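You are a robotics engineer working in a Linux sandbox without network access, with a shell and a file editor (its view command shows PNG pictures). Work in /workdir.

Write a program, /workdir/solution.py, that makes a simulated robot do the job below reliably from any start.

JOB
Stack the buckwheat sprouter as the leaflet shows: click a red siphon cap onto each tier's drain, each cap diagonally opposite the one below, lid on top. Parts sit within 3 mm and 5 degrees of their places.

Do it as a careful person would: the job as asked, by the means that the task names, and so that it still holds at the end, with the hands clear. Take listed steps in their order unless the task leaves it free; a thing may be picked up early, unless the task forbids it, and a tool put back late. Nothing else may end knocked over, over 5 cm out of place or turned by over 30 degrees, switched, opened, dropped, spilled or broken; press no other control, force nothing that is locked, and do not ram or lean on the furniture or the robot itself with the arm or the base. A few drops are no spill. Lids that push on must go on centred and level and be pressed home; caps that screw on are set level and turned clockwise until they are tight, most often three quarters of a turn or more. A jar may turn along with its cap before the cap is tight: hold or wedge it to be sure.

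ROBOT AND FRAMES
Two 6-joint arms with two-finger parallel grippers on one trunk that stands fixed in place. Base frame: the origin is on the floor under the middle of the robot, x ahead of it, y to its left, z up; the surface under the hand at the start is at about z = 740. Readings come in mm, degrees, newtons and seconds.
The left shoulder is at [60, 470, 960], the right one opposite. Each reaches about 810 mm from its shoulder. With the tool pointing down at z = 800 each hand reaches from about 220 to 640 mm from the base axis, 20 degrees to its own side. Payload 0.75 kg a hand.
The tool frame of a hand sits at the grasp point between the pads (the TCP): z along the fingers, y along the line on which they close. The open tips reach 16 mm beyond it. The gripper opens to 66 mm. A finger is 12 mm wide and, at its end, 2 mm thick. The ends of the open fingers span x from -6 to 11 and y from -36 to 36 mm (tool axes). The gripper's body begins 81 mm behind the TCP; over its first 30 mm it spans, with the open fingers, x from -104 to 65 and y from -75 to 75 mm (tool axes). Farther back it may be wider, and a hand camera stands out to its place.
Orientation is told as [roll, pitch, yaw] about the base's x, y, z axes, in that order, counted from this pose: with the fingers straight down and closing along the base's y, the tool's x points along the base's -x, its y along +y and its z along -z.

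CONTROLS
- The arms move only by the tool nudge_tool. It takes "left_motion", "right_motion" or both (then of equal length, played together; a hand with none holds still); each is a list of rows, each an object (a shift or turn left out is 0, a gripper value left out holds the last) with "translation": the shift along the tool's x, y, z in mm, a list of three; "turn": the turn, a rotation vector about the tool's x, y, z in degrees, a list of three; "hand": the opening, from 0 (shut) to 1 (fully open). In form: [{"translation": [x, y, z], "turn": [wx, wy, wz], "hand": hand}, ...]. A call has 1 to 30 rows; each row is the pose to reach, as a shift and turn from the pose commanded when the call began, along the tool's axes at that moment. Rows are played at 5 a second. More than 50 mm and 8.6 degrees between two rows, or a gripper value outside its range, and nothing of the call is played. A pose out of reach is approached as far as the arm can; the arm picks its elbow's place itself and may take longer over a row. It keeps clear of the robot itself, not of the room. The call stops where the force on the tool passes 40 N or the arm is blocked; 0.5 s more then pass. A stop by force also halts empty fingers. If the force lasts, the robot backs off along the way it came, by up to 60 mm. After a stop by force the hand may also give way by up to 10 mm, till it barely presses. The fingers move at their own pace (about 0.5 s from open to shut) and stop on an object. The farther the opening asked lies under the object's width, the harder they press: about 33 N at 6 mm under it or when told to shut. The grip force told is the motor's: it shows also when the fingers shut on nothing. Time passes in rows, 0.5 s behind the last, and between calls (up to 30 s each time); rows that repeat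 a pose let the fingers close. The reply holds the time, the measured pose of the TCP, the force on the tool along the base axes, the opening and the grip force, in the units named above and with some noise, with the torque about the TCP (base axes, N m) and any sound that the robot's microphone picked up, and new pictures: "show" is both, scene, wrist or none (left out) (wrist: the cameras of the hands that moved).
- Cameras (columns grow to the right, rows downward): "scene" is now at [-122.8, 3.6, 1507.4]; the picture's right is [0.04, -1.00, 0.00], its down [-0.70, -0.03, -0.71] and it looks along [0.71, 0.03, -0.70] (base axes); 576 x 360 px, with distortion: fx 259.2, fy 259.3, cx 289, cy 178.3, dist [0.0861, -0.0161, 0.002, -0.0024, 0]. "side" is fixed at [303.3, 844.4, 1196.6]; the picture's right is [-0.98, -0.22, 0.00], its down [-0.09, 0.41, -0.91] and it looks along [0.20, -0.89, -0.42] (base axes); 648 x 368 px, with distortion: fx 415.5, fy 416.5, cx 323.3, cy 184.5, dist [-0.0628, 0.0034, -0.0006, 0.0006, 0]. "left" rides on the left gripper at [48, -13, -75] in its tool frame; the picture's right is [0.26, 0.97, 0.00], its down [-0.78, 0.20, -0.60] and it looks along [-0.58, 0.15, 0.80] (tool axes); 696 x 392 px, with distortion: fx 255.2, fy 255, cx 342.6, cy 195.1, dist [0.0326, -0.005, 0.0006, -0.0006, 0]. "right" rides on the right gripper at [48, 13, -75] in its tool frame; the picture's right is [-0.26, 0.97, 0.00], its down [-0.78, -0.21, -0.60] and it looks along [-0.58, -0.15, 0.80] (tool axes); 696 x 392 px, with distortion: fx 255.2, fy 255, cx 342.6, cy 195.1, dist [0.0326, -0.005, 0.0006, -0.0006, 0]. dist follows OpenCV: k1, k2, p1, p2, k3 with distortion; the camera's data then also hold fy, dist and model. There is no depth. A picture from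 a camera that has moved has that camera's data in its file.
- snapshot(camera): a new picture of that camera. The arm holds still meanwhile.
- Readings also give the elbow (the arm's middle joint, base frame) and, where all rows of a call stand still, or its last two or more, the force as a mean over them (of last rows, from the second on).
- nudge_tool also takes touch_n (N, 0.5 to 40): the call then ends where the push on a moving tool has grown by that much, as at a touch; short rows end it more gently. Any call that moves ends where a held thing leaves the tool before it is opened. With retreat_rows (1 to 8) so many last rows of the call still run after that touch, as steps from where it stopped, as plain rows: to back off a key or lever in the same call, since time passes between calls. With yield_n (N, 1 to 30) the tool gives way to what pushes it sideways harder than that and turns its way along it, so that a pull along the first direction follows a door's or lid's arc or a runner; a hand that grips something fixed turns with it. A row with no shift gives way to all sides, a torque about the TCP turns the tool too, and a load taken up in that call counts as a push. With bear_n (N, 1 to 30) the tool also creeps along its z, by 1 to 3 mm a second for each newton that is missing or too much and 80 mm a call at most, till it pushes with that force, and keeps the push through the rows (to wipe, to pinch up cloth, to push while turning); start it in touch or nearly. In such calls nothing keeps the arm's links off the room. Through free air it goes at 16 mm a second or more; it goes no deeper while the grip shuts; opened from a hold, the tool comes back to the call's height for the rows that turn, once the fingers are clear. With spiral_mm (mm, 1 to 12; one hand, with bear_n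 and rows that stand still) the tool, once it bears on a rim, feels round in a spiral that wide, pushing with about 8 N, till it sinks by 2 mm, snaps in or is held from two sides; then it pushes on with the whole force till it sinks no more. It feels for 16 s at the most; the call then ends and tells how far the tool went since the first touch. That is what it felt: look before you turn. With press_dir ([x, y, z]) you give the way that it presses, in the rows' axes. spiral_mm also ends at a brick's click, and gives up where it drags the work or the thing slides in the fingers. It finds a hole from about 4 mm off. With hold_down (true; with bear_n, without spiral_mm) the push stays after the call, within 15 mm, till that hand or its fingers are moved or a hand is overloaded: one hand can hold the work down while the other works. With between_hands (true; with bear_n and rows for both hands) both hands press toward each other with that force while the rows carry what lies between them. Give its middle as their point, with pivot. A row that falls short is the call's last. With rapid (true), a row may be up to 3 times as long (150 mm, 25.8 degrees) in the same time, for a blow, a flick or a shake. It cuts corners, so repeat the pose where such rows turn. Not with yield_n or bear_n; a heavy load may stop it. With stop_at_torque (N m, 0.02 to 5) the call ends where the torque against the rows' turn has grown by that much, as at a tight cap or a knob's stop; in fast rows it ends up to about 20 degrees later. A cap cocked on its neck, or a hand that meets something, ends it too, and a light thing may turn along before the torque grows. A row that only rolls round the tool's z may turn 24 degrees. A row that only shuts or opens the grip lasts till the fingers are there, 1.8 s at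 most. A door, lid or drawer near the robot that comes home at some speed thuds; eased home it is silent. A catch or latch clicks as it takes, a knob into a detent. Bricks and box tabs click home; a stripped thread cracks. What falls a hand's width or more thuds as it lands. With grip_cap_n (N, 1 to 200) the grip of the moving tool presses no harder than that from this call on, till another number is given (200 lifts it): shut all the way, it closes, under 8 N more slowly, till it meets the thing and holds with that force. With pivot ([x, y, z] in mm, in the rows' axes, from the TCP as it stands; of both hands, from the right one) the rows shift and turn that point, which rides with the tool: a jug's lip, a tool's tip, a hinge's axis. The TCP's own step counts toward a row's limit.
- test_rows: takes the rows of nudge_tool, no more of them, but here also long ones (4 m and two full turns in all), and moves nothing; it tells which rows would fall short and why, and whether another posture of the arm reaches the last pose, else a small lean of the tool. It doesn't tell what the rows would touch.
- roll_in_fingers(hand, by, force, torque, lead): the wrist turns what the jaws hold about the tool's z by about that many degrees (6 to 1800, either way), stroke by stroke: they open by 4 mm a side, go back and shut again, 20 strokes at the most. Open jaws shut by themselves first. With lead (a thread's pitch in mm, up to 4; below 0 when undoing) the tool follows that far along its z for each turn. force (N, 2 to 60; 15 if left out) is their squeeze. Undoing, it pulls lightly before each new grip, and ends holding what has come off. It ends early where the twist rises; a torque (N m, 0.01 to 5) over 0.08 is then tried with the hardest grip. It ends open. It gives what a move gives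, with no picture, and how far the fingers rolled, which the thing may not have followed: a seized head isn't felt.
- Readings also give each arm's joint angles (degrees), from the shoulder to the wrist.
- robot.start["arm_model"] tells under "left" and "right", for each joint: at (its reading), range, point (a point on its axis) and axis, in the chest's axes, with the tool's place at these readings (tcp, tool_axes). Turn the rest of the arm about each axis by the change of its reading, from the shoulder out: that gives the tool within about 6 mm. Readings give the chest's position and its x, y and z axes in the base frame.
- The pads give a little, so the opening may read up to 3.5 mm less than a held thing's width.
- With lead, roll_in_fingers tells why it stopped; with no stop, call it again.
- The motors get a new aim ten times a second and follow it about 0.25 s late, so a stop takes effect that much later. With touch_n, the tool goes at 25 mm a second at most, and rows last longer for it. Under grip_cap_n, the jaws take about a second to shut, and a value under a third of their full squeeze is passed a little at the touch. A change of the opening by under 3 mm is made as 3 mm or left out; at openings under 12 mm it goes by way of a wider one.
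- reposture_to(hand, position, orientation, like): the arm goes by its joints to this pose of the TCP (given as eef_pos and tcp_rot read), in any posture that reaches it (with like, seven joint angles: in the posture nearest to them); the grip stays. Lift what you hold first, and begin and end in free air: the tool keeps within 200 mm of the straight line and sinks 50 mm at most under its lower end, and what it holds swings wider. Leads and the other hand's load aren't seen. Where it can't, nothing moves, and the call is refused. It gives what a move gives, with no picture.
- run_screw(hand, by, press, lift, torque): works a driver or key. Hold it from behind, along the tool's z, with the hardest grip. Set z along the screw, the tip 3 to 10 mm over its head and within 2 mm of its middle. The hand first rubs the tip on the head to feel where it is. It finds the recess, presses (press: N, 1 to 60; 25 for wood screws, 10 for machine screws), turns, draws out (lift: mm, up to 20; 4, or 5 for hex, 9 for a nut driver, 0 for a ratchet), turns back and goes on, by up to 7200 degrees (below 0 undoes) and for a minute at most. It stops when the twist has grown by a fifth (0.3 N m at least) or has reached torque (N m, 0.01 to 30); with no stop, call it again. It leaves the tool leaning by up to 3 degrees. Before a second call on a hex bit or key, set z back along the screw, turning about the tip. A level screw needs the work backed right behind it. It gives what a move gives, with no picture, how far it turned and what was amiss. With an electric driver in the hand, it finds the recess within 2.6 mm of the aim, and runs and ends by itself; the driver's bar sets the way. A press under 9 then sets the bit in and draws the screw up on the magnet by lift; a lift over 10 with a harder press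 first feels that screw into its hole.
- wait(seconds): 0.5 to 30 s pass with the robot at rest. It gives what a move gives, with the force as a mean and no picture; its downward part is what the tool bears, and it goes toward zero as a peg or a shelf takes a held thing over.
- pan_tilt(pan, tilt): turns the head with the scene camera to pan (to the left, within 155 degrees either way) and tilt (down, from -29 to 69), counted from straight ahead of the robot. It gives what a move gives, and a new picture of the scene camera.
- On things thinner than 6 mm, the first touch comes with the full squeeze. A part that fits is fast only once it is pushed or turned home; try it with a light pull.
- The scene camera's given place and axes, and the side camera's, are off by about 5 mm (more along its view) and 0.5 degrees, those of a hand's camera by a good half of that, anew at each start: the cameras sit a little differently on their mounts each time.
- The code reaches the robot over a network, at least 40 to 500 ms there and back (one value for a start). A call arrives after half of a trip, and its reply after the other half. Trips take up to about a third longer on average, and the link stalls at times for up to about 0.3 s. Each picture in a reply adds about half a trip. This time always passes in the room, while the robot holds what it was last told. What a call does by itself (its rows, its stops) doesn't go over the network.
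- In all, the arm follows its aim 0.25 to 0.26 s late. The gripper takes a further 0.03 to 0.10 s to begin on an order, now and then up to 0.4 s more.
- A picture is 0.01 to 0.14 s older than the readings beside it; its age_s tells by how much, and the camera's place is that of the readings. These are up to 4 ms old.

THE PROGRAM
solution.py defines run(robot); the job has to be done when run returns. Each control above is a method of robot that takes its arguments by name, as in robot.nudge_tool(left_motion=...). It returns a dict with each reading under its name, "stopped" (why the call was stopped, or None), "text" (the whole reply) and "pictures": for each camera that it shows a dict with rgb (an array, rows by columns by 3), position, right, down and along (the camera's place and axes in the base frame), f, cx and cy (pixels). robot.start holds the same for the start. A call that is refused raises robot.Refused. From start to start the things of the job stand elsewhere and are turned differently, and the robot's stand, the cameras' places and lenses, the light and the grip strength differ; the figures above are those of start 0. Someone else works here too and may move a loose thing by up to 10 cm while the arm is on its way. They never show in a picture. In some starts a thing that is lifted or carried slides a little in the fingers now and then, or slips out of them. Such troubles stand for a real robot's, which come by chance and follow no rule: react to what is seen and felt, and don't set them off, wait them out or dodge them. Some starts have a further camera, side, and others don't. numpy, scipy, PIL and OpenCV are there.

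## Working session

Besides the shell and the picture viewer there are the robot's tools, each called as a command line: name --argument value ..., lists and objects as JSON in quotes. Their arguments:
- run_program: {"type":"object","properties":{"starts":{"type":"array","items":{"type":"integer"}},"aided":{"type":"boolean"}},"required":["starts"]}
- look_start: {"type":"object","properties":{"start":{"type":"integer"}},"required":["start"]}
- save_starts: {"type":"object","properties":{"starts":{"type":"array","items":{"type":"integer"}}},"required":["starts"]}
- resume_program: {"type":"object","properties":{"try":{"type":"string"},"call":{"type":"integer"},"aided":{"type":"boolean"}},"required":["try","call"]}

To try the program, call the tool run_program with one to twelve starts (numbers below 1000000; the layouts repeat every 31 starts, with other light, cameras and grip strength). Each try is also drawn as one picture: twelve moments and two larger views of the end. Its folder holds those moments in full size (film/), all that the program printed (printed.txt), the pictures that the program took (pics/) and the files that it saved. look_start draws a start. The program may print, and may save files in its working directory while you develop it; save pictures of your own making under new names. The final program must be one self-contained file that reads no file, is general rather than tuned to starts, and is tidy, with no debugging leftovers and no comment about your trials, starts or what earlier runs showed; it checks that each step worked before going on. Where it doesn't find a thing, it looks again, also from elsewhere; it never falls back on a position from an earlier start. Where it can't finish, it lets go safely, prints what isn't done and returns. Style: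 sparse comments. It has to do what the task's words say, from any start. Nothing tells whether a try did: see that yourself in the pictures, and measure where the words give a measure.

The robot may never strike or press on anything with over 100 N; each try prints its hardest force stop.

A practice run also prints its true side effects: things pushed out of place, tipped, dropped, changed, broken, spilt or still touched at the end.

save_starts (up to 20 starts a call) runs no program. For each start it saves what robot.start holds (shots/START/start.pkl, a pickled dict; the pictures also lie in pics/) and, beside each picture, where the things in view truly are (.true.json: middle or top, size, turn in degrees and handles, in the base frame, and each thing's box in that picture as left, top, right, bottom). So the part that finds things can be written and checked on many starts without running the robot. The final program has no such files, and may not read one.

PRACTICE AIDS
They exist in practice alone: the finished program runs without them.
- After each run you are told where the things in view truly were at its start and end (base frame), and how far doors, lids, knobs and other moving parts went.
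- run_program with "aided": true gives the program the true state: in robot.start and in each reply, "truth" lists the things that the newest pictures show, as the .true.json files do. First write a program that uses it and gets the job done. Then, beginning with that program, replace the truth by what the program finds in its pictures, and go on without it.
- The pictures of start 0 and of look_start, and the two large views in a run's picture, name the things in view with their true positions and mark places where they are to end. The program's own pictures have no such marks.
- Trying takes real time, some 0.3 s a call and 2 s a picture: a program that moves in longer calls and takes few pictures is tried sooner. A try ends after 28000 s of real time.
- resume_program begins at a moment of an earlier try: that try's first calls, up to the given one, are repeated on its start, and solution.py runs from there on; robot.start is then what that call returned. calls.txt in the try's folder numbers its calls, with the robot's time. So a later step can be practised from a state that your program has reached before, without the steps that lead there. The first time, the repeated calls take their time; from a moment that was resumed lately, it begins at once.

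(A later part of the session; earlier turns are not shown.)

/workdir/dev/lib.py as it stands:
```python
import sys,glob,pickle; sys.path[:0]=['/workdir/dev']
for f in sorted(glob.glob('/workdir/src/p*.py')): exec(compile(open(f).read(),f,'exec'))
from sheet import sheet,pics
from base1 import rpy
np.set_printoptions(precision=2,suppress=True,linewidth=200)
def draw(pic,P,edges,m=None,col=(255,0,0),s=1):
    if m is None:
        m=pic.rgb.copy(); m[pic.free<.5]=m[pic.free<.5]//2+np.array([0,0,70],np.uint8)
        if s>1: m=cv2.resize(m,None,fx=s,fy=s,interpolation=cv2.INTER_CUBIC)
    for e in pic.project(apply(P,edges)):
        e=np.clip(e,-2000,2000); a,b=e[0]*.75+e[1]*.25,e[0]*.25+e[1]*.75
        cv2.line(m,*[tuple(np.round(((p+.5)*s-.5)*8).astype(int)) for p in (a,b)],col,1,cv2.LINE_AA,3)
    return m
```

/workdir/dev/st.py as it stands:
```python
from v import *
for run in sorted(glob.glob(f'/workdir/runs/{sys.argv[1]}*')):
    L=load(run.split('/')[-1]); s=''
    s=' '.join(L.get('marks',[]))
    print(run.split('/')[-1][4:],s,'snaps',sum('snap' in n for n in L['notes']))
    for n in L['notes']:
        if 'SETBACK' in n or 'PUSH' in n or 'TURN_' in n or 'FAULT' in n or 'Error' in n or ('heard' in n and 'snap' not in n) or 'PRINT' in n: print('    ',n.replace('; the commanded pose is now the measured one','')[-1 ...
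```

View /workdir/runs/017_start13/film.png

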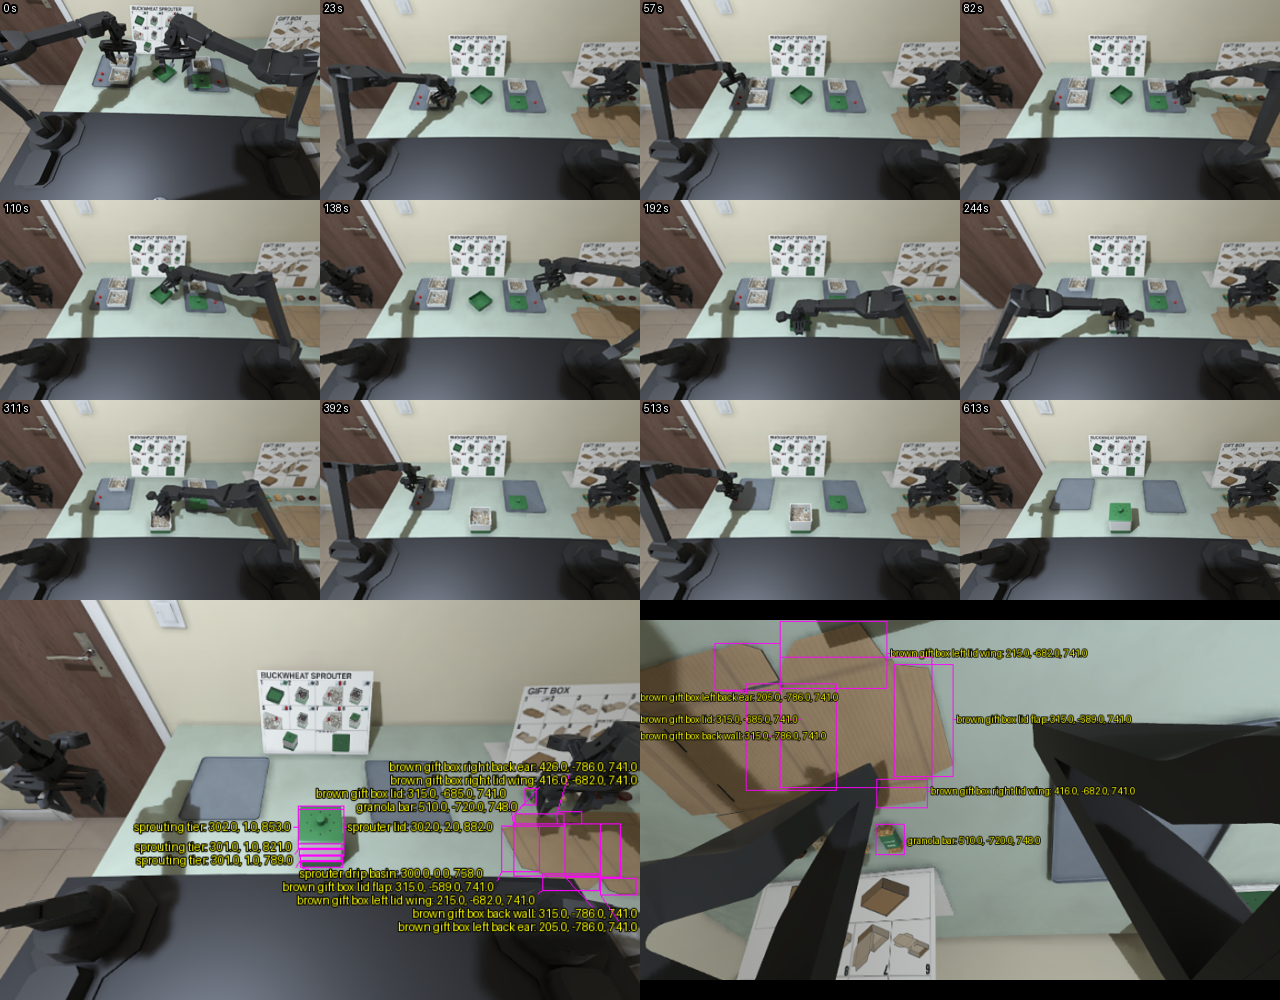

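run_program --starts '[14,15,16,17,18,19,20,21,22,23]' --aided true

```text
start 14: the program ran to its end; ended at 558 s after 260 calls; force stops 0; side effects: none; picture: runs/018_start14/film.png
truly, at the start (base frame, mm): sprouting tier middle [485.0, 240.0, 763.0], turned 0.0 degrees; sprouting tier middle [630.0, 265.0, 763.0], turned -90.0 degrees; sprouting tier middle [618.0, -300.0, 763.0], turned 179.0 degrees; sprouter lid middle [473.0, -287.0, 760.0], turned -91.0 degrees; sprouter drip basin middle [483.0, 41.0, 758.0], turned 51.0 degrees; siphon cap middle [455.0, 370.0, 753.0], turned -90.0 degrees; siphon cap middle [510.0, 370.0, 753.0], turned -90.0 degrees; siphon cap middle [471.0, -402.0, 753.0], turned -91.0 degrees; sprouter parts tray middle [555.0, 285.0, 745.0], turned -90.0 degrees; sprouter fittings tray middle [542.0, -328.0, 745.0], turned -91.0 degrees
truly, at the end (base frame, mm): sprouting tier middle [300.0, 1.0, 789.0], turned -90.0 degrees; sprouting tier middle [300.0, 1.0, 853.0], turned -90.0 degrees; sprouting tier middle [300.0, 1.0, 821.0], turned 90.0 degrees; sprouter lid middle [301.0, 1.0, 882.0], turned 0.0 degrees; sprouter drip basin middle [300.0, 1.0, 758.0], turned 90.0 degrees; siphon cap middle [330.0, -29.0, 853.0], turned -120.0 degrees; siphon cap middle [270.0, 31.0, 821.0], turned -150.0 degrees; siphon cap middle [330.0, -29.0, 789.0], turned -31.0 degrees; brown gift box lid flap middle [315.0, -639.0, 741.0], turned to 0.0 degrees (shut 90.0, open 0.0); brown gift box left lid wing middle [215.0, -732.0, 741.0], turned to 0.0 degrees (shut 90.0, open 0.0); brown gift box lid middle [315.0, -735.0, 741.0], turned to 0.0 degrees (shut 90.0, open 0.0); brown gift box right lid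 wing middle [416.0, -732.0, 741.0], turned to 0.0 degrees (shut 90.0, open 0.0); brown gift box back wall middle [315.0, -836.0, 741.0], turned to -0.0 degrees (shut 90.0, open 0.0); brown gift box left back ear middle [205.0, -836.0, 741.0], turned to 0.0 degrees (shut 90.0, open 0.0); sprouter fittings tray middle [542.0, -328.0, 745.0], turned -91.0 degrees; granola bar middle [510.0, -770.0, 748.0], turned -87.0 degrees
truly, parts that move: brown gift box lid flap turns from 90 (shut) to 0 (open) degrees: 0 at the start, 0 to 0 on the way, 0 at the end; brown gift box left lid wing turns from 90 (shut) to 0 (open) degrees: 0 at the start, 0 to 0 on the way, 0 at the end; brown gift box lid turns from 90 (shut) to 0 (open) degrees: 0 at the start, 0 to 0 on the way, 0 at the end; brown gift box right lid wing turns from 90 (shut) to 0 (open) degrees: 0 at the start, 0 to 0 on the way, 0 at the end; brown gift box back wall turns from 90 (shut) to 0 (open) degrees: -0 at the start, -0 to -0 on the way, -0 at the end; brown gift box left back ear turns from 90 (shut) to 0 (open) degrees: 0 at the start, 0 to 0 on the way, 0 at the end; brown gift box right back ear turns from 90 (shut) to 0 (open) degrees: 0 at the start, 0 to 0 on the way, 0 at the end
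The sprouter is stacked.

start 15: the program ran to its end; ended at 642 s after 277 calls; force stops 0; side effects: none; picture: runs/018_start15/film.png
truly, at the start (base frame, mm): sprouting tier middle [467.0, 171.0, 763.0], turned -8.0 degrees; sprouting tier middle [614.0, 176.0, 763.0], turned -98.0 degrees; sprouting tier middle [586.0, -353.0, 763.0], turned -167.0 degrees; sprouter lid middle [442.0, -375.0, 760.0], turned -77.0 degrees; sprouter drip basin middle [546.0, -47.0, 758.0], turned 110.0 degrees; siphon cap middle [454.0, 304.0, 753.0], turned -98.0 degrees; siphon cap middle [509.0, 297.0, 753.0], turned -98.0 degrees; siphon cap middle [467.0, -487.0, 753.0], turned -77.0 degrees; sprouter parts tray middle [542.0, 206.0, 745.0], turned -98.0 degrees; sprouter fittings tray middle [519.0, -399.0, 745.0], turned -77.0 degrees
truly, at the end (base frame, mm): sprouting tier middle [305.0, -2.0, 789.0], turned 180.0 degrees; sprouting tier middle [305.0, -2.0, 821.0], turned -1.0 degrees; sprouting tier middle [306.0, -2.0, 853.0], turned 179.0 degrees; sprouter lid middle [305.0, -3.0, 882.0], turned -1.0 degrees; sprouter drip basin middle [306.0, -2.0, 758.0], turned 90.0 degrees; siphon cap middle [275.0, -32.0, 853.0], turned -129.0 degrees; siphon cap middle [275.0, -32.0, 789.0], turned -17.0 degrees; brown gift box lid flap middle [315.0, -689.0, 741.0], turned to 0.0 degrees (shut 90.0, open 0.0); brown gift box left lid wing middle [215.0, -782.0, 741.0], turned to 0.0 degrees (shut 90.0, open 0.0); brown gift box lid middle [315.0, -785.0, 741.0], turned to 0.0 degrees (shut 90.0, open 0.0); sprouter fittings tray middle [519.0, -399.0, 745.0], turned -77.0 degrees; brown gift box right lid wing middle [415.0, -782.0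, 741.0], turned to 0.0 degrees (shut 90.0, open 0.0); brown gift box back wall middle [315.0, -886.0, 741.0], turned to -0.0 degrees (shut 90.0, open 0.0); brown gift box left back ear middle [205.0, -886.0, 741.0], turned to 0.0 degrees (shut 90.0, open 0.0)
truly, parts that move: brown gift box lid flap turns from 90 (shut) to 0 (open) degrees: 0 at the start, 0 to 0 on the way, 0 at the end; brown gift box left lid wing turns from 90 (shut) to 0 (open) degrees: 0 at the start, 0 to 0 on the way, 0 at the end; brown gift box lid turns from 90 (shut) to 0 (open) degrees: 0 at the start, 0 to 0 on the way, 0 at the end; brown gift box right lid wing turns from 90 (shut) to 0 (open) degrees: 0 at the start, 0 to 0 on the way, 0 at the end; brown gift box back wall turns from 90 (shut) to 0 (open) degrees: -0 at the start, -0 to -0 on the way, -0 at the end; brown gift box left back ear turns from 90 (shut) to 0 (open) degrees: 0 at the start, 0 to 0 on the way, 0 at the end; brown gift box right back ear turns from 90 (shut) to 0 (open) degrees: 0 at the start, 0 to 0 on the way, 0 at the end
The sprouter is stacked.

start 16: the program ran to its end; ended at 683 s after 277 calls; force stops 0; side effects: none; picture: runs/018_start16/film.png
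truly, at the start (base frame, mm): sprouting tier middle [485.0, 228.0, 763.0], turned 2.0 degrees; sprouting tier middle [629.0, 257.0, 763.0], turned -88.0 degrees; sprouting tier middle [594.0, -331.0, 763.0], turned 169.0 degrees; sprouter lid middle [454.0, -292.0, 760.0], turned -101.0 degrees; sprouter drip basin middle [502.0, -68.0, 758.0], turned 69.0 degrees; siphon cap middle [451.0, 357.0, 753.0], turned -88.0 degrees; siphon cap middle [506.0, 358.0, 753.0], turned -88.0 degrees; siphon cap middle [431.0, -405.0, 753.0], turned -101.0 degrees; sprouter parts tray middle [554.0, 275.0, 745.0], turned -88.0 degrees; sprouter fittings tray middle [515.0, -345.0, 745.0], turned -101.0 degrees
truly, at the end (base frame, mm): sprouting tier middle [306.0, -1.0, 789.0], turned -89.0 degrees; sprouting tier middle [306.0, 1.0, 853.0], turned -89.0 degrees; sprouting tier middle [306.0, 0.0, 821.0], turned 91.0 degrees; sprouter lid middle [307.0, 1.0, 882.0], turned 1.0 degrees; sprouter drip basin middle [306.0, -1.0, 758.0], turned -179.0 degrees; siphon cap middle [275.0, 29.0, 821.0], turned -117.0 degrees; siphon cap middle [337.0, -29.0, 853.0], turned 153.0 degrees; brown gift box lid flap middle [315.0, -689.0, 741.0], turned to 0.0 degrees (shut 90.0, open 0.0); brown gift box left lid wing middle [215.0, -782.0, 741.0], turned to 0.0 degrees (shut 90.0, open 0.0); brown gift box lid middle [315.0, -785.0, 741.0], turned to 0.0 degrees (shut 90.0, open 0.0); sprouter fittings tray middle [515.0, -345.0, 745.0], turned -101.0 degrees; brown gift box right lid wing middle [416.0, -782.0, 741.0], turned to 0.0 degrees (shut 90.0, open 0.0); brown gift box back wall middle [315.0, -886.0, 741.0], turned to -0.0 degrees (shut 90.0, open 0.0); brown gift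 box left back ear middle [205.0, -886.0, 741.0], turned to 0.0 degrees (shut 90.0, open 0.0); sprouter parts tray middle [554.0, 275.0, 745.0], turned -88.0 degrees
truly, parts that move: brown gift box lid flap turns from 90 (shut) to 0 (open) degrees: 0 at the start, 0 to 0 on the way, 0 at the end; brown gift box left lid wing turns from 90 (shut) to 0 (open) degrees: 0 at the start, 0 to 0 on the way, 0 at the end; brown gift box lid turns from 90 (shut) to 0 (open) degrees: 0 at the start, 0 to 0 on the way, 0 at the end; brown gift box right lid wing turns from 90 (shut) to 0 (open) degrees: 0 at the start, 0 to 0 on the way, 0 at the end; brown gift box back wall turns from 90 (shut) to 0 (open) degrees: -0 at the start, -0 to -0 on the way, -0 at the end; brown gift box left back ear turns from 90 (shut) to 0 (open) degrees: 0 at the start, 0 to 0 on the way, 0 at the end
The sprouter is stacked.

start 17: the program ran to its end; ended at 559 s after 268 calls; force stops 0; side effects: none; picture: runs/018_start17/film.png
truly, at the start (base frame, mm): sprouting tier middle [484.0, 205.0, 763.0], turned 0.0 degrees; sprouting tier middle [629.0, 229.0, 763.0], turned -90.0 degrees; sprouting tier middle [601.0, -298.0, 763.0], turned 180.0 degrees; sprouter lid middle [456.0, -288.0, 760.0], turned -90.0 degrees; sprouter drip basin middle [579.0, -49.0, 758.0], turned 44.0 degrees; siphon cap middle [454.0, 335.0, 753.0], turned -90.0 degrees; siphon cap middle [509.0, 335.0, 753.0], turned -90.0 degrees; siphon cap middle [456.0, -403.0, 753.0], turned -90.0 degrees; sprouter parts tray middle [554.0, 249.0, 745.0], turned -90.0 degrees; sprouter fittings tray middle [526.0, -328.0, 745.0], turned -90.0 degrees
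truly, at the end (base frame, mm): sprouting tier middle [300.0, 3.0, 789.0], turned -90.0 degrees; sprouting tier middle [300.0, 4.0, 853.0], turned -90.0 degrees; sprouting tier middle [300.0, 3.0, 821.0], turned 90.0 degrees; sprouter lid middle [301.0, 4.0, 882.0], turned 0.0 degrees; sprouter drip basin middle [300.0, 3.0, 758.0], turned 0.0 degrees; siphon cap middle [270.0, 33.0, 821.0], turned -121.0 degrees; siphon cap middle [330.0, -26.0, 853.0], turned -151.0 degrees; siphon cap middle [330.0, -27.0, 789.0], turned -31.0 degrees; brown gift box lid flap middle [315.0, -639.0, 741.0], turned to 0.0 degrees (shut 90.0, open 0.0); brown gift box left lid wing middle [215.0, -732.0, 741.0], turned to 0.0 degrees (shut 90.0, open 0.0); brown gift box lid middle [315.0, -735.0, 741.0], turned to 0.0 degrees (shut 90.0, open 0.0); brown gift box right lid wing middle [415.0, -732.0, 741.0], turned to 0.0 degrees (shut 90.0, open 0.0); brown gift box back wall middle [315.0, -836.0, 741.0], turned to -0.0 degrees (shut 90.0, open 0.0); sprouter fittings tray middle [526.0, -328.0, 745.0], turned -90.0 degrees; brown gift box left back ear middle [205.0, -836.0, 741.0], turned to 0.0 degrees (shut 90.0, open 0.0); granola bar middle [510.0, -770.0, 748.0], turned -87.0 degrees
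truly, parts that move: brown gift box lid flap turns from 90 (shut) to 0 (open) degrees: 0 at the start, 0 to 0 on the way, 0 at the end; brown gift box left lid wing turns from 90 (shut) to 0 (open) degrees: 0 at the start, 0 to 0 on the way, 0 at the end; brown gift box lid turns from 90 (shut) to 0 (open) degrees: 0 at the start, 0 to 0 on the way, 0 at the end; brown gift box right lid wing turns from 90 (shut) to 0 (open) degrees: 0 at the start, 0 to 0 on the way, 0 at the end; brown gift box back wall turns from 90 (shut) to 0 (open) degrees: -0 at the start, -0 to -0 on the way, -0 at the end; brown gift box left back ear turns from 90 (shut) to 0 (open) degrees: 0 at the start, 0 to 0 on the way, 0 at the end; brown gift box right back ear turns from 90 (shut) to 0 (open) degrees: 0 at the start, 0 to 0 on the way, 0 at the end
The sprouter is stacked.

start 18: the program ran to its end; ended at 657 s after 297 calls; force stops 0; side effects: none; picture: runs/018_start18/film.png
truly, at the start (base frame, mm): sprouting tier middle [485.0, 290.0, 763.0], turned 0.0 degrees; sprouting tier middle [630.0, 315.0, 763.0], turned -90.0 degrees; sprouting tier middle [602.0, -210.0, 763.0], turned 172.0 degrees; sprouter lid middle [460.0, -179.0, 760.0], turned -98.0 degrees; sprouter drip basin middle [594.0, 83.0, 758.0], turned -10.0 degrees; siphon cap middle [455.0, 420.0, 753.0], turned -90.0 degrees; siphon cap middle [510.0, 420.0, 753.0], turned -90.0 degrees; siphon cap middle [444.0, -293.0, 753.0], turned -98.0 degrees; sprouter parts tray middle [555.0, 335.0, 745.0], turned -90.0 degrees; sprouter fittings tray middle [524.0, -229.0, 745.0], turned -98.0 degrees
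truly, at the end (base frame, mm): sprouting tier middle [309.0, -8.0, 821.0], turned 1.0 degrees; sprouting tier middle [308.0, -7.0, 853.0], turned -179.0 degrees; sprouting tier middle [309.0, -7.0, 789.0], turned -180.0 degrees; sprouter lid middle [308.0, -7.0, 882.0], turned 1.0 degrees; sprouter drip basin middle [309.0, -7.0, 758.0], turned -90.0 degrees; siphon cap middle [279.0, -38.0, 853.0], turned -150.0 degrees; siphon cap middle [339.0, 23.0, 821.0], turned -150.0 degrees; siphon cap middle [280.0, -37.0, 789.0], turned -67.0 degrees; brown gift box lid flap middle [315.0, -589.0, 741.0], turned to 0.0 degrees (shut 90.0, open 0.0); brown gift box left lid wing middle [215.0, -682.0, 741.0], turned to 0.0 degrees (shut 90.0, open 0.0); brown gift box lid middle [315.0, -685.0, 741.0], turned to 0.0 degrees (shut 90.0, open 0.0); brown gift box right lid wing middle [416.0, -682.0, 741.0], turned to 0.0 degrees (shut 90.0, open 0.0); brown gift box back wall middle [315.0, -786.0, 741.0], turned to -0.0 degrees (shut 90.0, open 0.0); brown gift box left back ear middle [205.0, -786.0, 741.0], turned to 0.0 degrees (shut 90.0, open 0.0); granola bar middle [510.0, -720.0, 748.0], turned -87.0 degrees; brown gift box right back ear middle [426.0, -786.0, 741.0], turned to 0.0 degrees (shut 90.0, open 0.0)
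truly, parts that move: brown gift box lid flap turns from 90 (shut) to 0 (open) degrees: 0 at the start, 0 to 0 on the way, 0 at the end; brown gift box lid turns from 90 (shut) to 0 (open) degrees: 0 at the start, 0 to 0 on the way, 0 at the end; brown gift box left lid wing turns from 90 (shut) to 0 (open) degrees: 0 at the start, 0 to 0 on the way, 0 at the end; brown gift box right lid wing turns from 90 (shut) to 0 (open) degrees: 0 at the start, 0 to 0 on the way, 0 at the end; brown gift box right back ear turns from 90 (shut) to 0 (open) degrees: 0 at the start, 0 to 0 on the way, 0 at the end; brown gift box back wall turns from 90 (shut) to 0 (open) degrees: -0 at the start, -0 to -0 on the way, -0 at the end; brown gift box left back ear turns from 90 (shut) to 0 (open) degrees: 0 at the start, 0 to 0 on the way, 0 at the end
The sprouter is stacked.

start 19: the program ran to its end; ended at 561 s after 265 calls; force stops 0; side effects: none; picture: runs/018_start19/film.png
truly, at the start (base frame, mm): sprouting tier middle [485.0, 340.0, 763.0], turned 0.0 degrees; sprouting tier middle [630.0, 365.0, 763.0], turned -90.0 degrees; sprouting tier middle [598.0, -260.0, 763.0], turned 166.0 degrees; sprouter lid middle [460.0, -216.0, 760.0], turned -104.0 degrees; sprouter drip basin middle [591.0, 63.0, 758.0], turned 136.0 degrees; siphon cap middle [455.0, 470.0, 753.0], turned -90.0 degrees; siphon cap middle [510.0, 470.0, 753.0], turned -90.0 degrees; siphon cap middle [432.0, -328.0, 753.0], turned -104.0 degrees; sprouter parts tray middle [555.0, 385.0, 745.0], turned -90.0 degrees; sprouter fittings tray middle [518.0, -272.0, 745.0], turned -104.0 degrees
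truly, at the end (base frame, mm): sprouting tier middle [296.0, -3.0, 821.0], turned -1.0 degrees; sprouting tier middle [296.0, -4.0, 853.0], turned 180.0 degrees; sprouting tier middle [296.0, -3.0, 789.0], turned 179.0 degrees; sprouter lid middle [297.0, -3.0, 882.0], turned -90.0 degrees; sprouter drip basin middle [296.0, -2.0, 758.0], turned 179.0 degrees; siphon cap middle [265.0, -32.0, 789.0], turned -150.0 degrees; siphon cap middle [326.0, 27.0, 821.0], turned -148.0 degrees; siphon cap middle [266.0, -34.0, 853.0], turned -74.0 degrees; brown gift box lid flap middle [315.0, -539.0, 741.0], turned to 0.0 degrees (shut 90.0, open 0.0); brown gift box left lid wing middle [215.0, -632.0, 741.0], turned to 0.0 degrees (shut 90.0, open 0.0); brown gift box lid middle [315.0, -635.0, 741.0], turned to 0.0 degrees (shut 90.0, open 0.0); brown gift box right lid wing middle [415.0, -632.0, 741.0], turned to 0.0 degrees (shut 90.0, open 0.0); brown gift box back wall middle [315.0, -736.0, 741.0], turned to -0.0 degrees (shut 90.0, open 0.0); brown gift box left back ear middle [205.0, -736.0, 741.0], turned to 0.0 degrees (shut 90.0, open 0.0); brown gift box right back ear middle [425.0, -736.0, 741.0], turned to 0.0 degrees (shut 90.0, open 0.0); granola bar middle [510.0, -670.0, 748.0], turned -87.0 degrees
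truly, parts that move: brown gift box lid flap turns from 90 (shut) to 0 (open) degrees: 0 at the start, 0 to 0 on the way, 0 at the end; brown gift box lid turns from 90 (shut) to 0 (open) degrees: 0 at the start, 0 to 0 on the way, 0 at the end; brown gift box left lid wing turns from 90 (shut) to 0 (open) degrees: 0 at the start, 0 to 0 on the way, 0 at the end; brown gift box right lid wing turns from 90 (shut) to 0 (open) degrees: 0 at the start, 0 to 0 on the way, 0 at the end; brown gift box back wall turns from 90 (shut) to 0 (open) degrees: -0 at the start, -0 to -0 on the way, -0 at the end; brown gift box left back ear turns from 90 (shut) to 0 (open) degrees: 0 at the start, 0 to 0 on the way, 0 at the end; brown gift box right back ear turns from 90 (shut) to 0 (open) degrees: 0 at the start, 0 to 0 on the way, 0 at the end
The sprouter is stacked.

start 20: the program ran to its end; ended at 675 s after 271 calls; force stops 0; side effects: none; picture: runs/018_start20/film.png
truly, at the start (base frame, mm): sprouting tier middle [479.0, 208.0, 763.0], turned -1.0 degrees; sprouting tier middle [624.0, 230.0, 763.0], turned -91.0 degrees; sprouting tier middle [605.0, -328.0, 763.0], turned -176.0 degrees; sprouter lid middle [460.0, -328.0, 760.0], turned -86.0 degrees; sprouter drip basin middle [512.0, -15.0, 758.0], turned 61.0 degrees; siphon cap middle [451.0, 338.0, 753.0], turned -91.0 degrees; siphon cap middle [506.0, 337.0, 753.0], turned -91.0 degrees; siphon cap middle [468.0, -443.0, 753.0], turned -86.0 degrees; sprouter parts tray middle [549.0, 251.0, 745.0], turned -91.0 degrees; sprouter fittings tray middle [532.0, -363.0, 745.0], turned -86.0 degrees
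truly, at the end (base frame, mm): sprouting tier middle [313.0, -1.0, 789.0], turned -90.0 degrees; sprouting tier middle [313.0, -2.0, 853.0], turned -90.0 degrees; sprouting tier middle [313.0, -2.0, 821.0], turned 90.0 degrees; sprouter lid middle [312.0, -1.0, 882.0], turned 0.0 degrees; sprouter drip basin middle [312.0, -1.0, 758.0], turned 180.0 degrees; siphon cap middle [343.0, -32.0, 853.0], turned 179.0 degrees; siphon cap middle [343.0, -31.0, 789.0], turned -26.0 degrees; brown gift box lid flap middle [315.0, -689.0, 741.0], turned to 0.0 degrees (shut 90.0, open 0.0); brown gift box left lid wing middle [215.0, -782.0, 741.0], turned to 0.0 degrees (shut 90.0, open 0.0); brown gift box lid middle [315.0, -785.0, 741.0], turned to 0.0 degrees (shut 90.0, open 0.0); brown gift box right lid wing middle [415.0, -782.0, 741.0], turned to 0.0 degrees (shut 90.0, open 0.0); sprouter fittings tray middle [532.0, -363.0, 745.0], turned -86.0 degrees; brown gift box back wall middle [315.0, -886.0, 741.0], turned to -0.0 degrees (shut 90.0, open 0.0); brown gift box left back ear middle [205.0, -886.0, 741.0], turned to 0.0 degrees (shut 90.0, open 0.0)
truly, parts that move: brown gift box lid flap turns from 90 (shut) to 0 (open) degrees: 0 at the start, 0 to 0 on the way, 0 at the end; brown gift box left lid wing turns from 90 (shut) to 0 (open) degrees: 0 at the start, 0 to 0 on the way, 0 at the end; brown gift box lid turns from 90 (shut) to 0 (open) degrees: 0 at the start, 0 to 0 on the way, 0 at the end; brown gift box right lid wing turns from 90 (shut) to 0 (open) degrees: 0 at the start, 0 to 0 on the way, 0 at the end; brown gift box back wall turns from 90 (shut) to 0 (open) degrees: -0 at the start, -0 to -0 on the way, -0 at the end; brown gift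 box left back ear turns from 90 (shut) to 0 (open) degrees: 0 at the start, 0 to 0 on the way, 0 at the end; brown gift box right back ear turns from 90 (shut) to 0 (open) degrees: 0 at the start, 0 to 0 on the way, 0 at the end
The sprouter is stacked.

start 21: the program ran to its end; ended at 638 s after 296 calls; force stops 0; side effects: none; picture: runs/018_start21/film.png
truly, at the start (base frame, mm): sprouting tier middle [430.0, 302.0, 763.0], turned -25.0 degrees; sprouting tier middle [573.0, 265.0, 763.0], turned -115.0 degrees; sprouting tier middle [580.0, -221.0, 763.0], turned -176.0 degrees; sprouter lid middle [435.0, -223.0, 760.0], turned -86.0 degrees; sprouter drip basin middle [542.0, 14.0, 758.0], turned 178.0 degrees; siphon cap middle [457.0, 433.0, 753.0], turned -115.0 degrees; siphon cap middle [507.0, 410.0, 753.0], turned -115.0 degrees; siphon cap middle [444.0, -337.0, 753.0], turned -86.0 degrees; sprouter parts tray middle [513.0, 314.0, 745.0], turned -115.0 degrees; sprouter fittings tray middle [508.0, -257.0, 745.0], turned -86.0 degrees
truly, at the end (base frame, mm): sprouting tier middle [311.0, 0.0, 821.0], turned -1.0 degrees; sprouting tier middle [312.0, 0.0, 853.0], turned 179.0 degrees; sprouting tier middle [311.0, 0.0, 789.0], turned 179.0 degrees; sprouter lid middle [312.0, 0.0, 882.0], turned -1.0 degrees; sprouter drip basin middle [310.0, 0.0, 758.0], turned 179.0 degrees; siphon cap middle [280.0, -29.0, 789.0], turned 176.0 degrees; siphon cap middle [342.0, 30.0, 821.0], turned -175.0 degrees; siphon cap middle [282.0, -29.0, 853.0], turned -57.0 degrees; brown gift box lid flap middle [315.0, -589.0, 741.0], turned to 0.0 degrees (shut 90.0, open 0.0); brown gift box left lid wing middle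 [215.0, -682.0, 741.0], turned to 0.0 degrees (shut 90.0, open 0.0); brown gift box lid middle [315.0, -685.0, 741.0], turned to 0.0 degrees (shut 90.0, open 0.0); brown gift box right lid wing middle [415.0, -682.0, 741.0], turned to 0.0 degrees (shut 90.0, open 0.0); brown gift box back wall middle [315.0, -786.0, 741.0], turned to -0.0 degrees (shut 90.0, open 0.0); brown gift box left back ear middle [205.0, -786.0, 741.0], turned to 0.0 degrees (shut 90.0, open 0.0); granola bar middle [510.0, -720.0, 748.0], turned -87.0 degrees; brown gift box right back ear middle [425.0, -786.0, 741.0], turned to 0.0 degrees (shut 90.0, open 0.0)
truly, parts that move: brown gift box lid flap turns from 90 (shut) to 0 (open) degrees: 0 at the start, 0 to 0 on the way, 0 at the end; brown gift box lid turns from 90 (shut) to 0 (open) degrees: 0 at the start, 0 to 0 on the way, 0 at the end; brown gift box left lid wing turns from 90 (shut) to 0 (open) degrees: 0 at the start, 0 to 0 on the way, 0 at the end; brown gift box right lid wing turns from 90 (shut) to 0 (open) degrees: 0 at the start, 0 to 0 on the way, 0 at the end; brown gift box right back ear turns from 90 (shut) to 0 (open) degrees: 0 at the start, 0 to 0 on the way, 0 at the end; brown gift box back wall turns from 90 (shut) to 0 (open) degrees: -0 at the start, -0 to -0 on the way, -0 at the end; brown gift box left back ear turns from 90 (shut) to 0 (open) degrees: 0 at the start, 0 to 0 on the way, 0 at the end
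The sprouter is stacked.

start 22: the program ran to its end; ended at 599 s after 249 calls; force stops 0; side effects: none; picture: runs/018_start22/film.png
truly, at the start (base frame, mm): sprouting tier middle [483.0, 180.0, 763.0], turned 1.0 degrees; sprouting tier middle [628.0, 207.0, 763.0], turned -89.0 degrees; sprouting tier middle [588.0, -319.0, 763.0], turned 168.0 degrees; sprouter lid middle [448.0, -278.0, 760.0], turned -102.0 degrees; sprouter drip basin middle [591.0, -84.0, 758.0], turned 168.0 degrees; siphon cap middle [451.0, 309.0, 753.0], turned -89.0 degrees; siphon cap middle [506.0, 310.0, 753.0], turned -89.0 degrees; siphon cap middle [424.0, -390.0, 753.0], turned -102.0 degrees; sprouter fittings tray middle [508.0, -332.0, 745.0], turned -102.0 degrees; sprouter parts tray middle [552.0, 226.0, 745.0], turned -89.0 degrees
truly, at the end (base frame, mm): sprouting tier middle [305.0, 0.0, 789.0], turned -180.0 degrees; sprouting tier middle [306.0, 0.0, 821.0], turned 1.0 degrees; sprouting tier middle [306.0, 0.0, 853.0], turned -180.0 degrees; sprouter lid middle [307.0, 1.0, 882.0], turned 1.0 degrees; sprouter drip basin middle [305.0, 1.0, 758.0], turned -90.0 degrees; siphon cap middle [275.0, -30.0, 789.0], turned -119.0 degrees; siphon cap middle [335.0, 31.0, 821.0], turned -120.0 degrees; siphon cap middle [277.0, -30.0, 853.0], turned -42.0 degrees; brown gift box lid flap middle [315.0, -639.0, 741.0], turned to 0.0 degrees (shut 90.0, open 0.0); brown gift box left lid wing middle [215.0, -732.0, 741.0], turned to 0.0 degrees (shut 90.0, open 0.0); brown gift box lid middle [315.0, -735.0, 741.0], turned to 0.0 degrees (shut 90.0, open 0.0); brown gift box right lid wing middle [416.0, -732.0, 741.0], turned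 to 0.0 degrees (shut 90.0, open 0.0); sprouter fittings tray middle [508.0, -332.0, 745.0], turned -102.0 degrees; brown gift box back wall middle [315.0, -836.0, 741.0], turned to -0.0 degrees (shut 90.0, open 0.0); brown gift box left back ear middle [205.0, -836.0, 741.0], turned to 0.0 degrees (shut 90.0, open 0.0); granola bar middle [510.0, -770.0, 748.0], turned -87.0 degrees
truly, parts that move: brown gift box lid flap turns from 90 (shut) to 0 (open) degrees: 0 at the start, 0 to 0 on the way, 0 at the end; brown gift box left lid wing turns from 90 (shut) to 0 (open) degrees: 0 at the start, 0 to 0 on the way, 0 at the end; brown gift box lid turns from 90 (shut) to 0 (open) degrees: 0 at the start, 0 to 0 on the way, 0 at the end; brown gift box right lid wing turns from 90 (shut) to 0 (open) degrees: 0 at the start, 0 to 0 on the way, 0 at the end; brown gift box back wall turns from 90 (shut) to 0 (open) degrees: -0 at the start, -0 to -0 on the way, -0 at the end; brown gift box left back ear turns from 90 (shut) to 0 (open) degrees: 0 at the start, 0 to 0 on the way, 0 at the end; brown gift box right back ear turns from 90 (shut) to 0 (open) degrees: 0 at the start, 0 to 0 on the way, 0 at the end
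The sprouter is stacked.

start 23: the program ran to its end; ended at 627 s after 263 calls; force stops 0; side effects: none; picture: runs/018_start23/film.png
truly, at the start (base frame, mm): sprouting tier middle [472.0, 297.0, 763.0], turned -6.0 degrees; sprouting tier middle [618.0, 307.0, 763.0], turned -96.0 degrees; sprouting tier middle [626.0, -227.0, 763.0], turned -179.0 degrees; sprouter lid middle [481.0, -220.0, 760.0], turned -89.0 degrees; sprouter drip basin middle [593.0, 52.0, 758.0], turned 152.0 degrees; siphon cap middle [455.0, 429.0, 753.0], turned -96.0 degrees; siphon cap middle [509.0, 424.0, 753.0], turned -96.0 degrees; siphon cap middle [483.0, -335.0, 753.0], turned -89.0 degrees; sprouter parts tray middle [546.0, 335.0, 745.0], turned -96.0 degrees; sprouter fittings tray middle [551.0, -259.0, 745.0], turned -89.0 degrees
truly, at the end (base frame, mm): sprouting tier middle [300.0, -3.0, 789.0], turned -180.0 degrees; sprouting tier middle [300.0, -4.0, 821.0], turned 0.0 degrees; sprouting tier middle [300.0, -4.0, 853.0], turned -179.0 degrees; sprouter lid middle [299.0, -3.0, 882.0], turned 0.0 degrees; sprouter drip basin middle [301.0, -2.0, 758.0], turned 90.0 degrees; siphon cap middle [270.0, -33.0, 789.0], turned -155.0 degrees; siphon cap middle [330.0, 26.0, 821.0], turned -156.0 degrees; siphon cap middle [270.0, -34.0, 853.0], turned -58.0 degrees; brown gift box lid flap middle [315.0, -539.0, 741.0], turned to 0.0 degrees (shut 90.0, open 0.0); brown gift box lid middle [315.0, -635.0, 741.0], turned to 0.0 degrees (shut 90.0, open 0.0); brown gift box left lid wing middle [215.0, -632.0, 741.0], turned to 0.0 degrees (shut 90.0, open 0.0); brown gift box right lid wing middle [415.0, -632.0, 741.0], turned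 to 0.0 degrees (shut 90.0, open 0.0); brown gift box back wall middle [315.0, -736.0, 741.0], turned to -0.0 degrees (shut 90.0, open 0.0); brown gift box left back ear middle [205.0, -736.0, 741.0], turned to 0.0 degrees (shut 90.0, open 0.0); brown gift box right back ear middle [425.0, -736.0, 741.0], turned to 0.0 degrees (shut 90.0, open 0.0); granola bar middle [510.0, -670.0, 748.0], turned -87.0 degrees
truly, parts that move: brown gift box lid flap turns from 90 (shut) to 0 (open) degrees: 0 at the start, 0 to 0 on the way, 0 at the end; brown gift box lid turns from 90 (shut) to 0 (open) degrees: 0 at the start, 0 to 0 on the way, 0 at the end; brown gift box left lid wing turns from 90 (shut) to 0 (open) degrees: 0 at the start, 0 to 0 on the way, 0 at the end; brown gift box right lid wing turns from 90 (shut) to 0 (open) degrees: 0 at the start, 0 to 0 on the way, 0 at the end; brown gift box back wall turns from 90 (shut) to 0 (open) degrees: -0 at the start, -0 to -0 on the way, -0 at the end; brown gift box left back ear turns from 90 (shut) to 0 (open) degrees: 0 at the start, 0 to 0 on the way, 0 at the end; brown gift box right back ear turns from 90 (shut) to 0 (open) degrees: 0 at the start, 0 to 0 on the way, 0 at the end
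The sprouter is stacked.
```

```bash
cd /workdir/dev && python3 st.py 018
```

```text
start14 t1 =1 c3 c1 =0 t2 =1 c4 c1 =-0 t2 =1 c6 c-1 =0 l2 =2 snaps 3
start15 t0 =-1 c10 c4 c0 =-0 t2 =1 c5 c0 =0 t1 =0 c4 c-1 =0 l1 =1 snaps 3
     #71 SETBACK the left arm was stopped: stopped in row 5 (left hand): the held thing left the tool
start16 t3 =2 c3 c2 =-0 t2 =-1 c5 c2 =0 t6! t5! t5! t4! =3 c4 c1 =0 l2 =2 snaps 3
start17 t1 =1 c2 c1 =-0 t1 =-0 c5 c1 =-0 t2 =1 c10 c5 c-0 =0 l2 =3 snaps 3
start18 t3 =3 c5 c0 =1 =-0 t1 =0 c4 c0 =-0 t1 =2 c5 c4 =0 l0 =1 snaps 3
     #121 PUSH_CAP
     #202 SETBACK the left arm was stopped: stopped in row 5 (left hand): the held thing left the tool
start19 t3 =2 c4 c1 =-0 t1 =1 c5 c0 =0 t2 =2 c4 c1 =-0 l0 =0 snaps 3
start20 t2 =1 c8 c2 =-0 t4 =2 c5 c1 =0 t5! t4! t4! t6! =4! =4 c5 c0 =0 l0 =1 snaps 3
start21 t3 =3 c5 c3 =0 t2 =1 c6 c1 =0 t-1 =-1 c5 c1 =-0 l1 =1 snaps 3
     #57 SETBACK the left arm was stopped: stopped in row 10 (left hand): the held thing left the tool
     #205 SETBACK the left arm was stopped: stopped in row 5 (left hand): the held thing left the tool
start22 t1 =1 c4 c3 =-0 t2 =2 c5 c1 =-0 t1 =-0 c3 c-0 =-1 l1 =1 snaps 3
start23 t2 =1 c10 c9 c0 =-0 t3 =1 c3 c1 =0 t0 =1 c4 c0 =-0 l-0 =0 snaps 3
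```

```bash
cd /workdir; grep -n "STACK" runs/018_start20/notes.txt; awk '/STACK/{n++} n==3' runs/018_start20/notes.txt | head -64 | cut -c1-170; tail -3 runs/018_start20/notes.txt | cut -c1-200
```

```text
27:#59 STACK
60:#115 STACK
92:#166 STACK
144:#241 STACK
#166 STACK
#166 seated False [-232.3  312.4  -89.8   -0.1   -0.    -1. ] true [624.0, 230.0, 763.0] y-91.0 t0
#166 easiest left tier [623.  235.1 763.4] from [ -25.  558. -181.   -0.    0.  -66.] to [-68. 509. -91.   0.   0. -22.]
#168   fit104 tier s sup 0.83 seen 1.00 chi 1.7 [-1.1  0.2 -2.6 -0.2 -0.2  0.2]
#170   fit106 tier s sup 0.84 seen 1.00 chi 1.8 [ 0.6 -0.4 -0.   0.1  0.4  0. ]
#175   fit108 tier* s sup 0.85 seen 1.00 chi 1.2 [ 0.1 -0.6 -0.6 -0.1 -0.1  0.1]
#177   fit110 tier* s sup 0.82 seen 1.00 chi 1.3 [-0.1 -0.2  0.1 -0.5 -0.1  0. ]
#177   fit112 tier s sup 0.82 seen 1.00 chi 3.0 [ 1.6 -0.4 -2.   0.5 -0.2 -0.6]
#179   fit114 tier* s sup 0.80 seen 1.00 chi 2.7 [-0.1 -0.1 -2.2 -0.4 -0.1 -0. ]
#183 lower [ 0.  -0.7  7.5] F [-0.7  2.2  2. ]
#184   fit116 tier* s sup 0.80 seen 1.00 chi 1.4 [-0.1 -0.  -1.  -0.3  0.1  0.1]
#184 seated False [ 0.7  0.1  4.9 -0.2 -0.4  0.1] true [313.0, -1.0, 853.0] y-90.0 t0
#186   fit118 tier* s sup 0.82 seen 1.00 chi 1.1 [ 0.1 -0.2 -0.2  0.3  0.1 -0.1]
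#186   fit120 tier s sup 0.95 seen 1.00 chi 0.5 [-0.3 -0.4  0.1 -0.  -0.1 -0. ]
#188   fit122 tier* s sup 0.80 seen 1.00 chi 0.4 [-0.1 -0.  -0.1  0.1 -0.1 -0. ]
#191 lower [-0.3 -1.2  6.6] F [ 0.7 -2.7  4.5]
#192   fit124 tier* s sup 0.80 seen 1.00 chi 0.8 [-0.1  0.  -0.4 -0.3 -0.   0.1]
#192 seated False [ 1.1 -0.3  4.3 -0.2 -0.3  0.1] true [313.0, -1.0, 853.0] y-90.0 t0
#194   fit126 tier* s sup 0.82 seen 1.00 chi 0.8 [ 0.2 -0.1  0.2  0.2  0.1 -0.1]
#194   fit128 tier s sup 0.95 seen 1.00 chi 0.8 [-1.1 -0.3 -0.1 -0.   0.2 -0.1]
#196   fit130 tier* s sup 0.81 seen 1.00 chi 9.0 [ 0.   0.2 -7.2 -1.  -0.1 -0.1]
#198 lower [-0.1 -1.2  6.6] F [ 1.4 -2.   7.2]
#199   fit132 tier* s sup 0.82 seen 1.00 chi 1.6 [-0.3 -0.  -0.7 -0.5  0.3  0.3]
#199 seated False [ 1.1 -0.1  4.3 -0.2 -0.2  0.2] true [313.0, -2.0, 853.0] y-90.0 t0
#201   fit134 tier* s sup 0.83 seen 1.00 chi 1.0 [ 0.3 -0.1 -0.1  0.1  0.2 -0.2]
#201   fit136 tier s sup 0.93 seen 1.00 chi 1.0 [-0.4 -0.8 -0.6  0.1  0.   0.2]
#203   fit138 tier* s sup 0.82 seen 1.00 chi 8.4 [ 0.1  0.2 -5.8 -2.8 -0.1 -0.1]
#206 lower [-0.1 -1.4  6.7] F [ 0.7 -2.1  6.8]
#207   fit140 tier* s sup 0.82 seen 1.00 chi 2.8 [-0.2 -0.1  1.1  1.2  0.3  0.2]
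#207 seated False [ 1.5 -0.2  5.6  0.9 -0.2  0.2] true [314.0, -2.0, 855.0] y-90.0 t1
#207 RELEASE
#211   fit142 tier s sup 0.87 seen 1.00 chi 0.9 [-0.4  1.5 -1.4 -1.2 -0.1 -0.3]
#211 seated False [ 1.6  1.2  4.3 -0.4 -0.4 -0.1] true [314.0, -2.0, 853.0] y-90.0 t0
#213   fit144 tier s sup 0.84 seen 1.00 chi 3.4 [ 0.5 -2.5  0.3  0.2  0.5  0.3]
#213 seated True [ 1.4  0.6  4.  -0.2 -0.1 -0.1] true [314.0, -2.0, 853.0] y-90.0 t0
#213 FIT_CAP
#213 easiest left cap [507.5 341.7 751.1] from [ -16.  469. -196.   -0.    0.  -14.] to [-61. 573. -94.  -0.   0. -59.]
#216   fit146 cap e sup 0.68 seen 1.00 chi 2.0 [-3.4  1.3 -1.2  0.2  0.3 -0.1]
#218   fit148 cap e sup 0.71 seen 1.00 chi 0.3 [-0.  -0.1 -0.4 -0.  -0.  -0. ]
#223   fit150 cap* e sup 0.80 seen 0.50 chi 0.4 [ 0.  -0.1 -0.5 -0.1 -0.1  0. ]
#226   fit152 cap* e sup 0.70 seen 0.50 chi 0.4 [ 0.1 -0.2 -0.1 -0.1 -0.   0. ]
#226   fit153 cap* e sup 0.78 seen 0.45 chi 0.2 [ 0.2 -0.3 -0.4 -0.1 -0.   0. ]
#226   fit154 tier s sup 0.86 seen 1.00 chi 2.4 [ 0.7  2.2  2.8  0.3 -0.6 -0.1]
#228   fit156 cap* e sup 0.82 seen 0.55 chi 0.2 [ 0.  -0.  -0.2  0.  -0.1  0. ]
#228   fit158 tier s sup 0.76 seen 1.00 chi 3.2 [-0.7  0.2 -3.2 -0.1 -0.5 -0. ]
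#234 lower [0.2 0.5 0.3] F [-5.1  9.4 -2. ]
#235 lower [-0.2 -0.5  0.2] F [-2.2  2.3  1.6]
#236   | heard: snap
#237 RELEASE
#241   fit160 tier s sup 0.85 seen 1.00 chi 1.4 [ 0.2  0.7 -0.1 -0.3 -0.2  0.3]
#241   fit162 cap e sup 0.67 seen 1.00 chi 0.1 [ 0.   0.   0.2  0.  -0.   0. ]
#241 cap_height 0.2
#271 left offsets [ 1.7  1.1 -1.  -5.8  1.2 -2.2] mount [ 48.  -12.  -75.9] lag [[0.1, -0.22, -0.21, 0.05, 0.24, 0.2], [-0.13, -2.88, -0.72, -0.16, -0.12, -0.05]]
#271 right offsets [-0.1 -0.   0.2  1.4 -0.5  0.6] mount [ 49.6  13.7 -76.4] lag [[0.12, -0.27, -0.1, 0.16, 0.11, 0.1], [-0.12, -2.63, -0.64, -0.27, -0.11, -0.06]]
#271 cpu 66
```

```bash
cd /workdir/dev && cat v.py | head -70
```

```text
from lib import *
def load(run):
    return pickle.load(open(sorted(glob.glob(f'/workdir/runs/{run}' if 'start' in run else f'/workdir/runs/{run}*'))[0]+'/log.pkl','rb'))
def getpic(L,f):
    d=L['pics'][f['pic']]; pic=Picture.__new__(Picture); pic.__dict__.update(d); pic.smooth=cv2.GaussianBlur(pic.rgb.astype(np.float32),(0,0),.6)
    pic.free=np.unpackbits(f['free']).reshape(pic.rgb.shape[:2]).astype(np.float32); return pic
if __name__=='__main__':
    L=load(sys.argv[1]); A=list(map(int,sys.argv[3:]))
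    if sys.argv[2]=='c':
        for i in range(A[0],A[1]+1):
            n,kw,r=L['calls'][i-1]; h='left' if 'left_motion' in kw or kw.get('hand')=='left' else 'right'
            print(i,n[:5],h[0],len(kw.get(h+'_motion',[])),r['t'],r[h+'_eef_pos'],r[h+'_tcp_rot'],'F',r[h+'_ft_force'],'o',r[h+'_opening'],r[h+'_gripper_force'],(r['stopped'] or '')[:70])
    else:
        ims=[]
        for i in A:
            f=L['fits'][i]; pic=getpic(L,f)
            if sys.argv[2]=='z':
                c=pic.project(apply(f['pose'],f['edges'])).mean((0,1)); m=draw(pic,f['pose'],f['edges'],cv2.resize(pic.rgb,None,fx=3,fy=3,interpolation=cv2.INTER_CUBIC),(255,255,0),3); m=cv2.getRectSubPix(m,(330,330),tuple(map(float,c*3)))
            else: m=draw(pic,f['pose'],f['edges'],pic.rgb.copy(),(255,0,255)) if sys.argv[2]=='f' else pic.rgb.copy()
            cv2.putText(m,f"{i} #{f['call']}",(5,m.shape[0]-8),0,.6,(255,255,0),1); ims.append(m)
        sheet(ims,min(len(ims),4 if sys.argv[2]=='z' else 2))

def zoom(L,i,s=6,n=260):
    f=L['fits'][i]; pic=getpic(L,f); c=pic.project(apply(f['pose'],f['edges'])).mean((0,1))
    m=draw(pic,f['pose'],f['edges'],cv2.resize(pic.rgb,None,fx=s,fy=s,interpolation=cv2.INTER_CUBIC),(255,255,0),s); m=cv2.getRectSubPix(m,(n,n),tuple(map(float,c*s)))
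    cv2.putText(m,f"{i} {f['support']:.2f}",(5,n-8),0,.6,(255,255,0),1); return m
```

```bash
cd /workdir/dev && grep -n "fit.* tier " ../runs/018_start20/notes.txt | head -24 | cut -c1-110; python3 v.py 018_start20 f 112 116 142 154
```

```text
2:#8   fit0 tier e sup 0.55 seen 0.94 chi 1.8 [ 8.1  7.2  0.1 -3.7  1.4  7.1]
3:#10   fit2 tier s sup 0.80 seen 1.00 chi 3.6 [-3.3  2.7 -0.9 -0.4 -0.2 -0.6]
4:#12   fit4 tier s sup 0.81 seen 1.00 chi 1.7 [-0.1 -1.6  0.5 -0.1  0.2 -0.4]
5:#14   fit6 tier e sup 0.69 seen 0.84 chi 1.1 [ 8.5  4.5  2.6 -0.   0.  -1.1]
15:#35   fit24 tier e sup 0.53 seen 1.00 chi 0.8 [ 3.9 -9.5  0.  -0.   0.1  0.4]
32:#65   fit38 tier s sup 0.73 seen 1.00 chi 1.5 [-1.7  1.6 -0.7 -0.   0.1  0.2]
33:#67   fit40 tier s sup 0.87 seen 1.00 chi 1.4 [-0.5  0.8 -0.1 -0.   0.2  0.1]
42:#87   fit52 tier s sup 0.87 seen 1.00 chi 0.7 [ 1.9  1.2 -0.1  0.1 -0.   0.5]
50:#102   fit62 tier s sup 0.80 seen 1.00 chi 1.5 [-2.2  0.4 -1.8  0.   0.5 -0. ]
52:#104   fit66 tier s sup 0.69 seen 1.00 chi 2.9 [-1.8 -1.1  1.1 -0.7 -0.3 -0.1]
57:#115   fit68 tier s sup 0.83 seen 1.00 chi 2.8 [ 0.1  2.4 -0.1 -0.   0.2  0.1]
64:#117   fit71 tier s sup 0.76 seen 1.00 chi 14.7 [  7.2 -28.    0.1  -0.1  -0.    0.2]
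65:#119   fit73 tier s sup 0.77 seen 1.00 chi 1.3 [ 0.1 -0.2  0.3 -0.4  0.  -0. ]
68:#126   fit79 tier s sup 0.86 seen 1.00 chi 1.7 [ 1.   0.6 -2.3 -0.1 -0.2 -0.1]
74:#138   fit85 tier s sup 0.79 seen 1.00 chi 0.8 [ 0.1  0.1 -2.4 -0.9 -0.3  0.1]
82:#153   fit95 tier s sup 0.84 seen 1.00 chi 2.3 [ 2.4 -2.7  1.4 -0.5 -0.2 -0.4]
84:#155   fit99 tier s sup 0.77 seen 1.00 chi 1.6 [-0.6 -0.1  1.   0.4  0.2  0.3]
89:#166   fit101 tier s sup 0.87 seen 1.00 chi 2.2 [-0.8 -0.3  1.3  0.3  0.4 -0.3]
95:#168   fit104 tier s sup 0.83 seen 1.00 chi 1.7 [-1.1  0.2 -2.6 -0.2 -0.2  0.2]
96:#170   fit106 tier s sup 0.84 seen 1.00 chi 1.8 [ 0.6 -0.4 -0.   0.1  0.4  0. ]
99:#177   fit112 tier s sup 0.82 seen 1.00 chi 3.0 [ 1.6 -0.4 -2.   0.5 -0.2 -0.6]
105:#186   fit120 tier s sup 0.95 seen 1.00 chi 0.5 [-0.3 -0.4  0.1 -0.  -0.1 -0. ]
111:#194   fit128 tier s sup 0.95 seen 1.00 chi 0.8 [-1.1 -0.3 -0.1 -0.   0.2 -0.1]
117:#201   fit136 tier s sup 0.93 seen 1.00 chi 1.0 [-0.4 -0.8 -0.6  0.1  0.   0.2]
```

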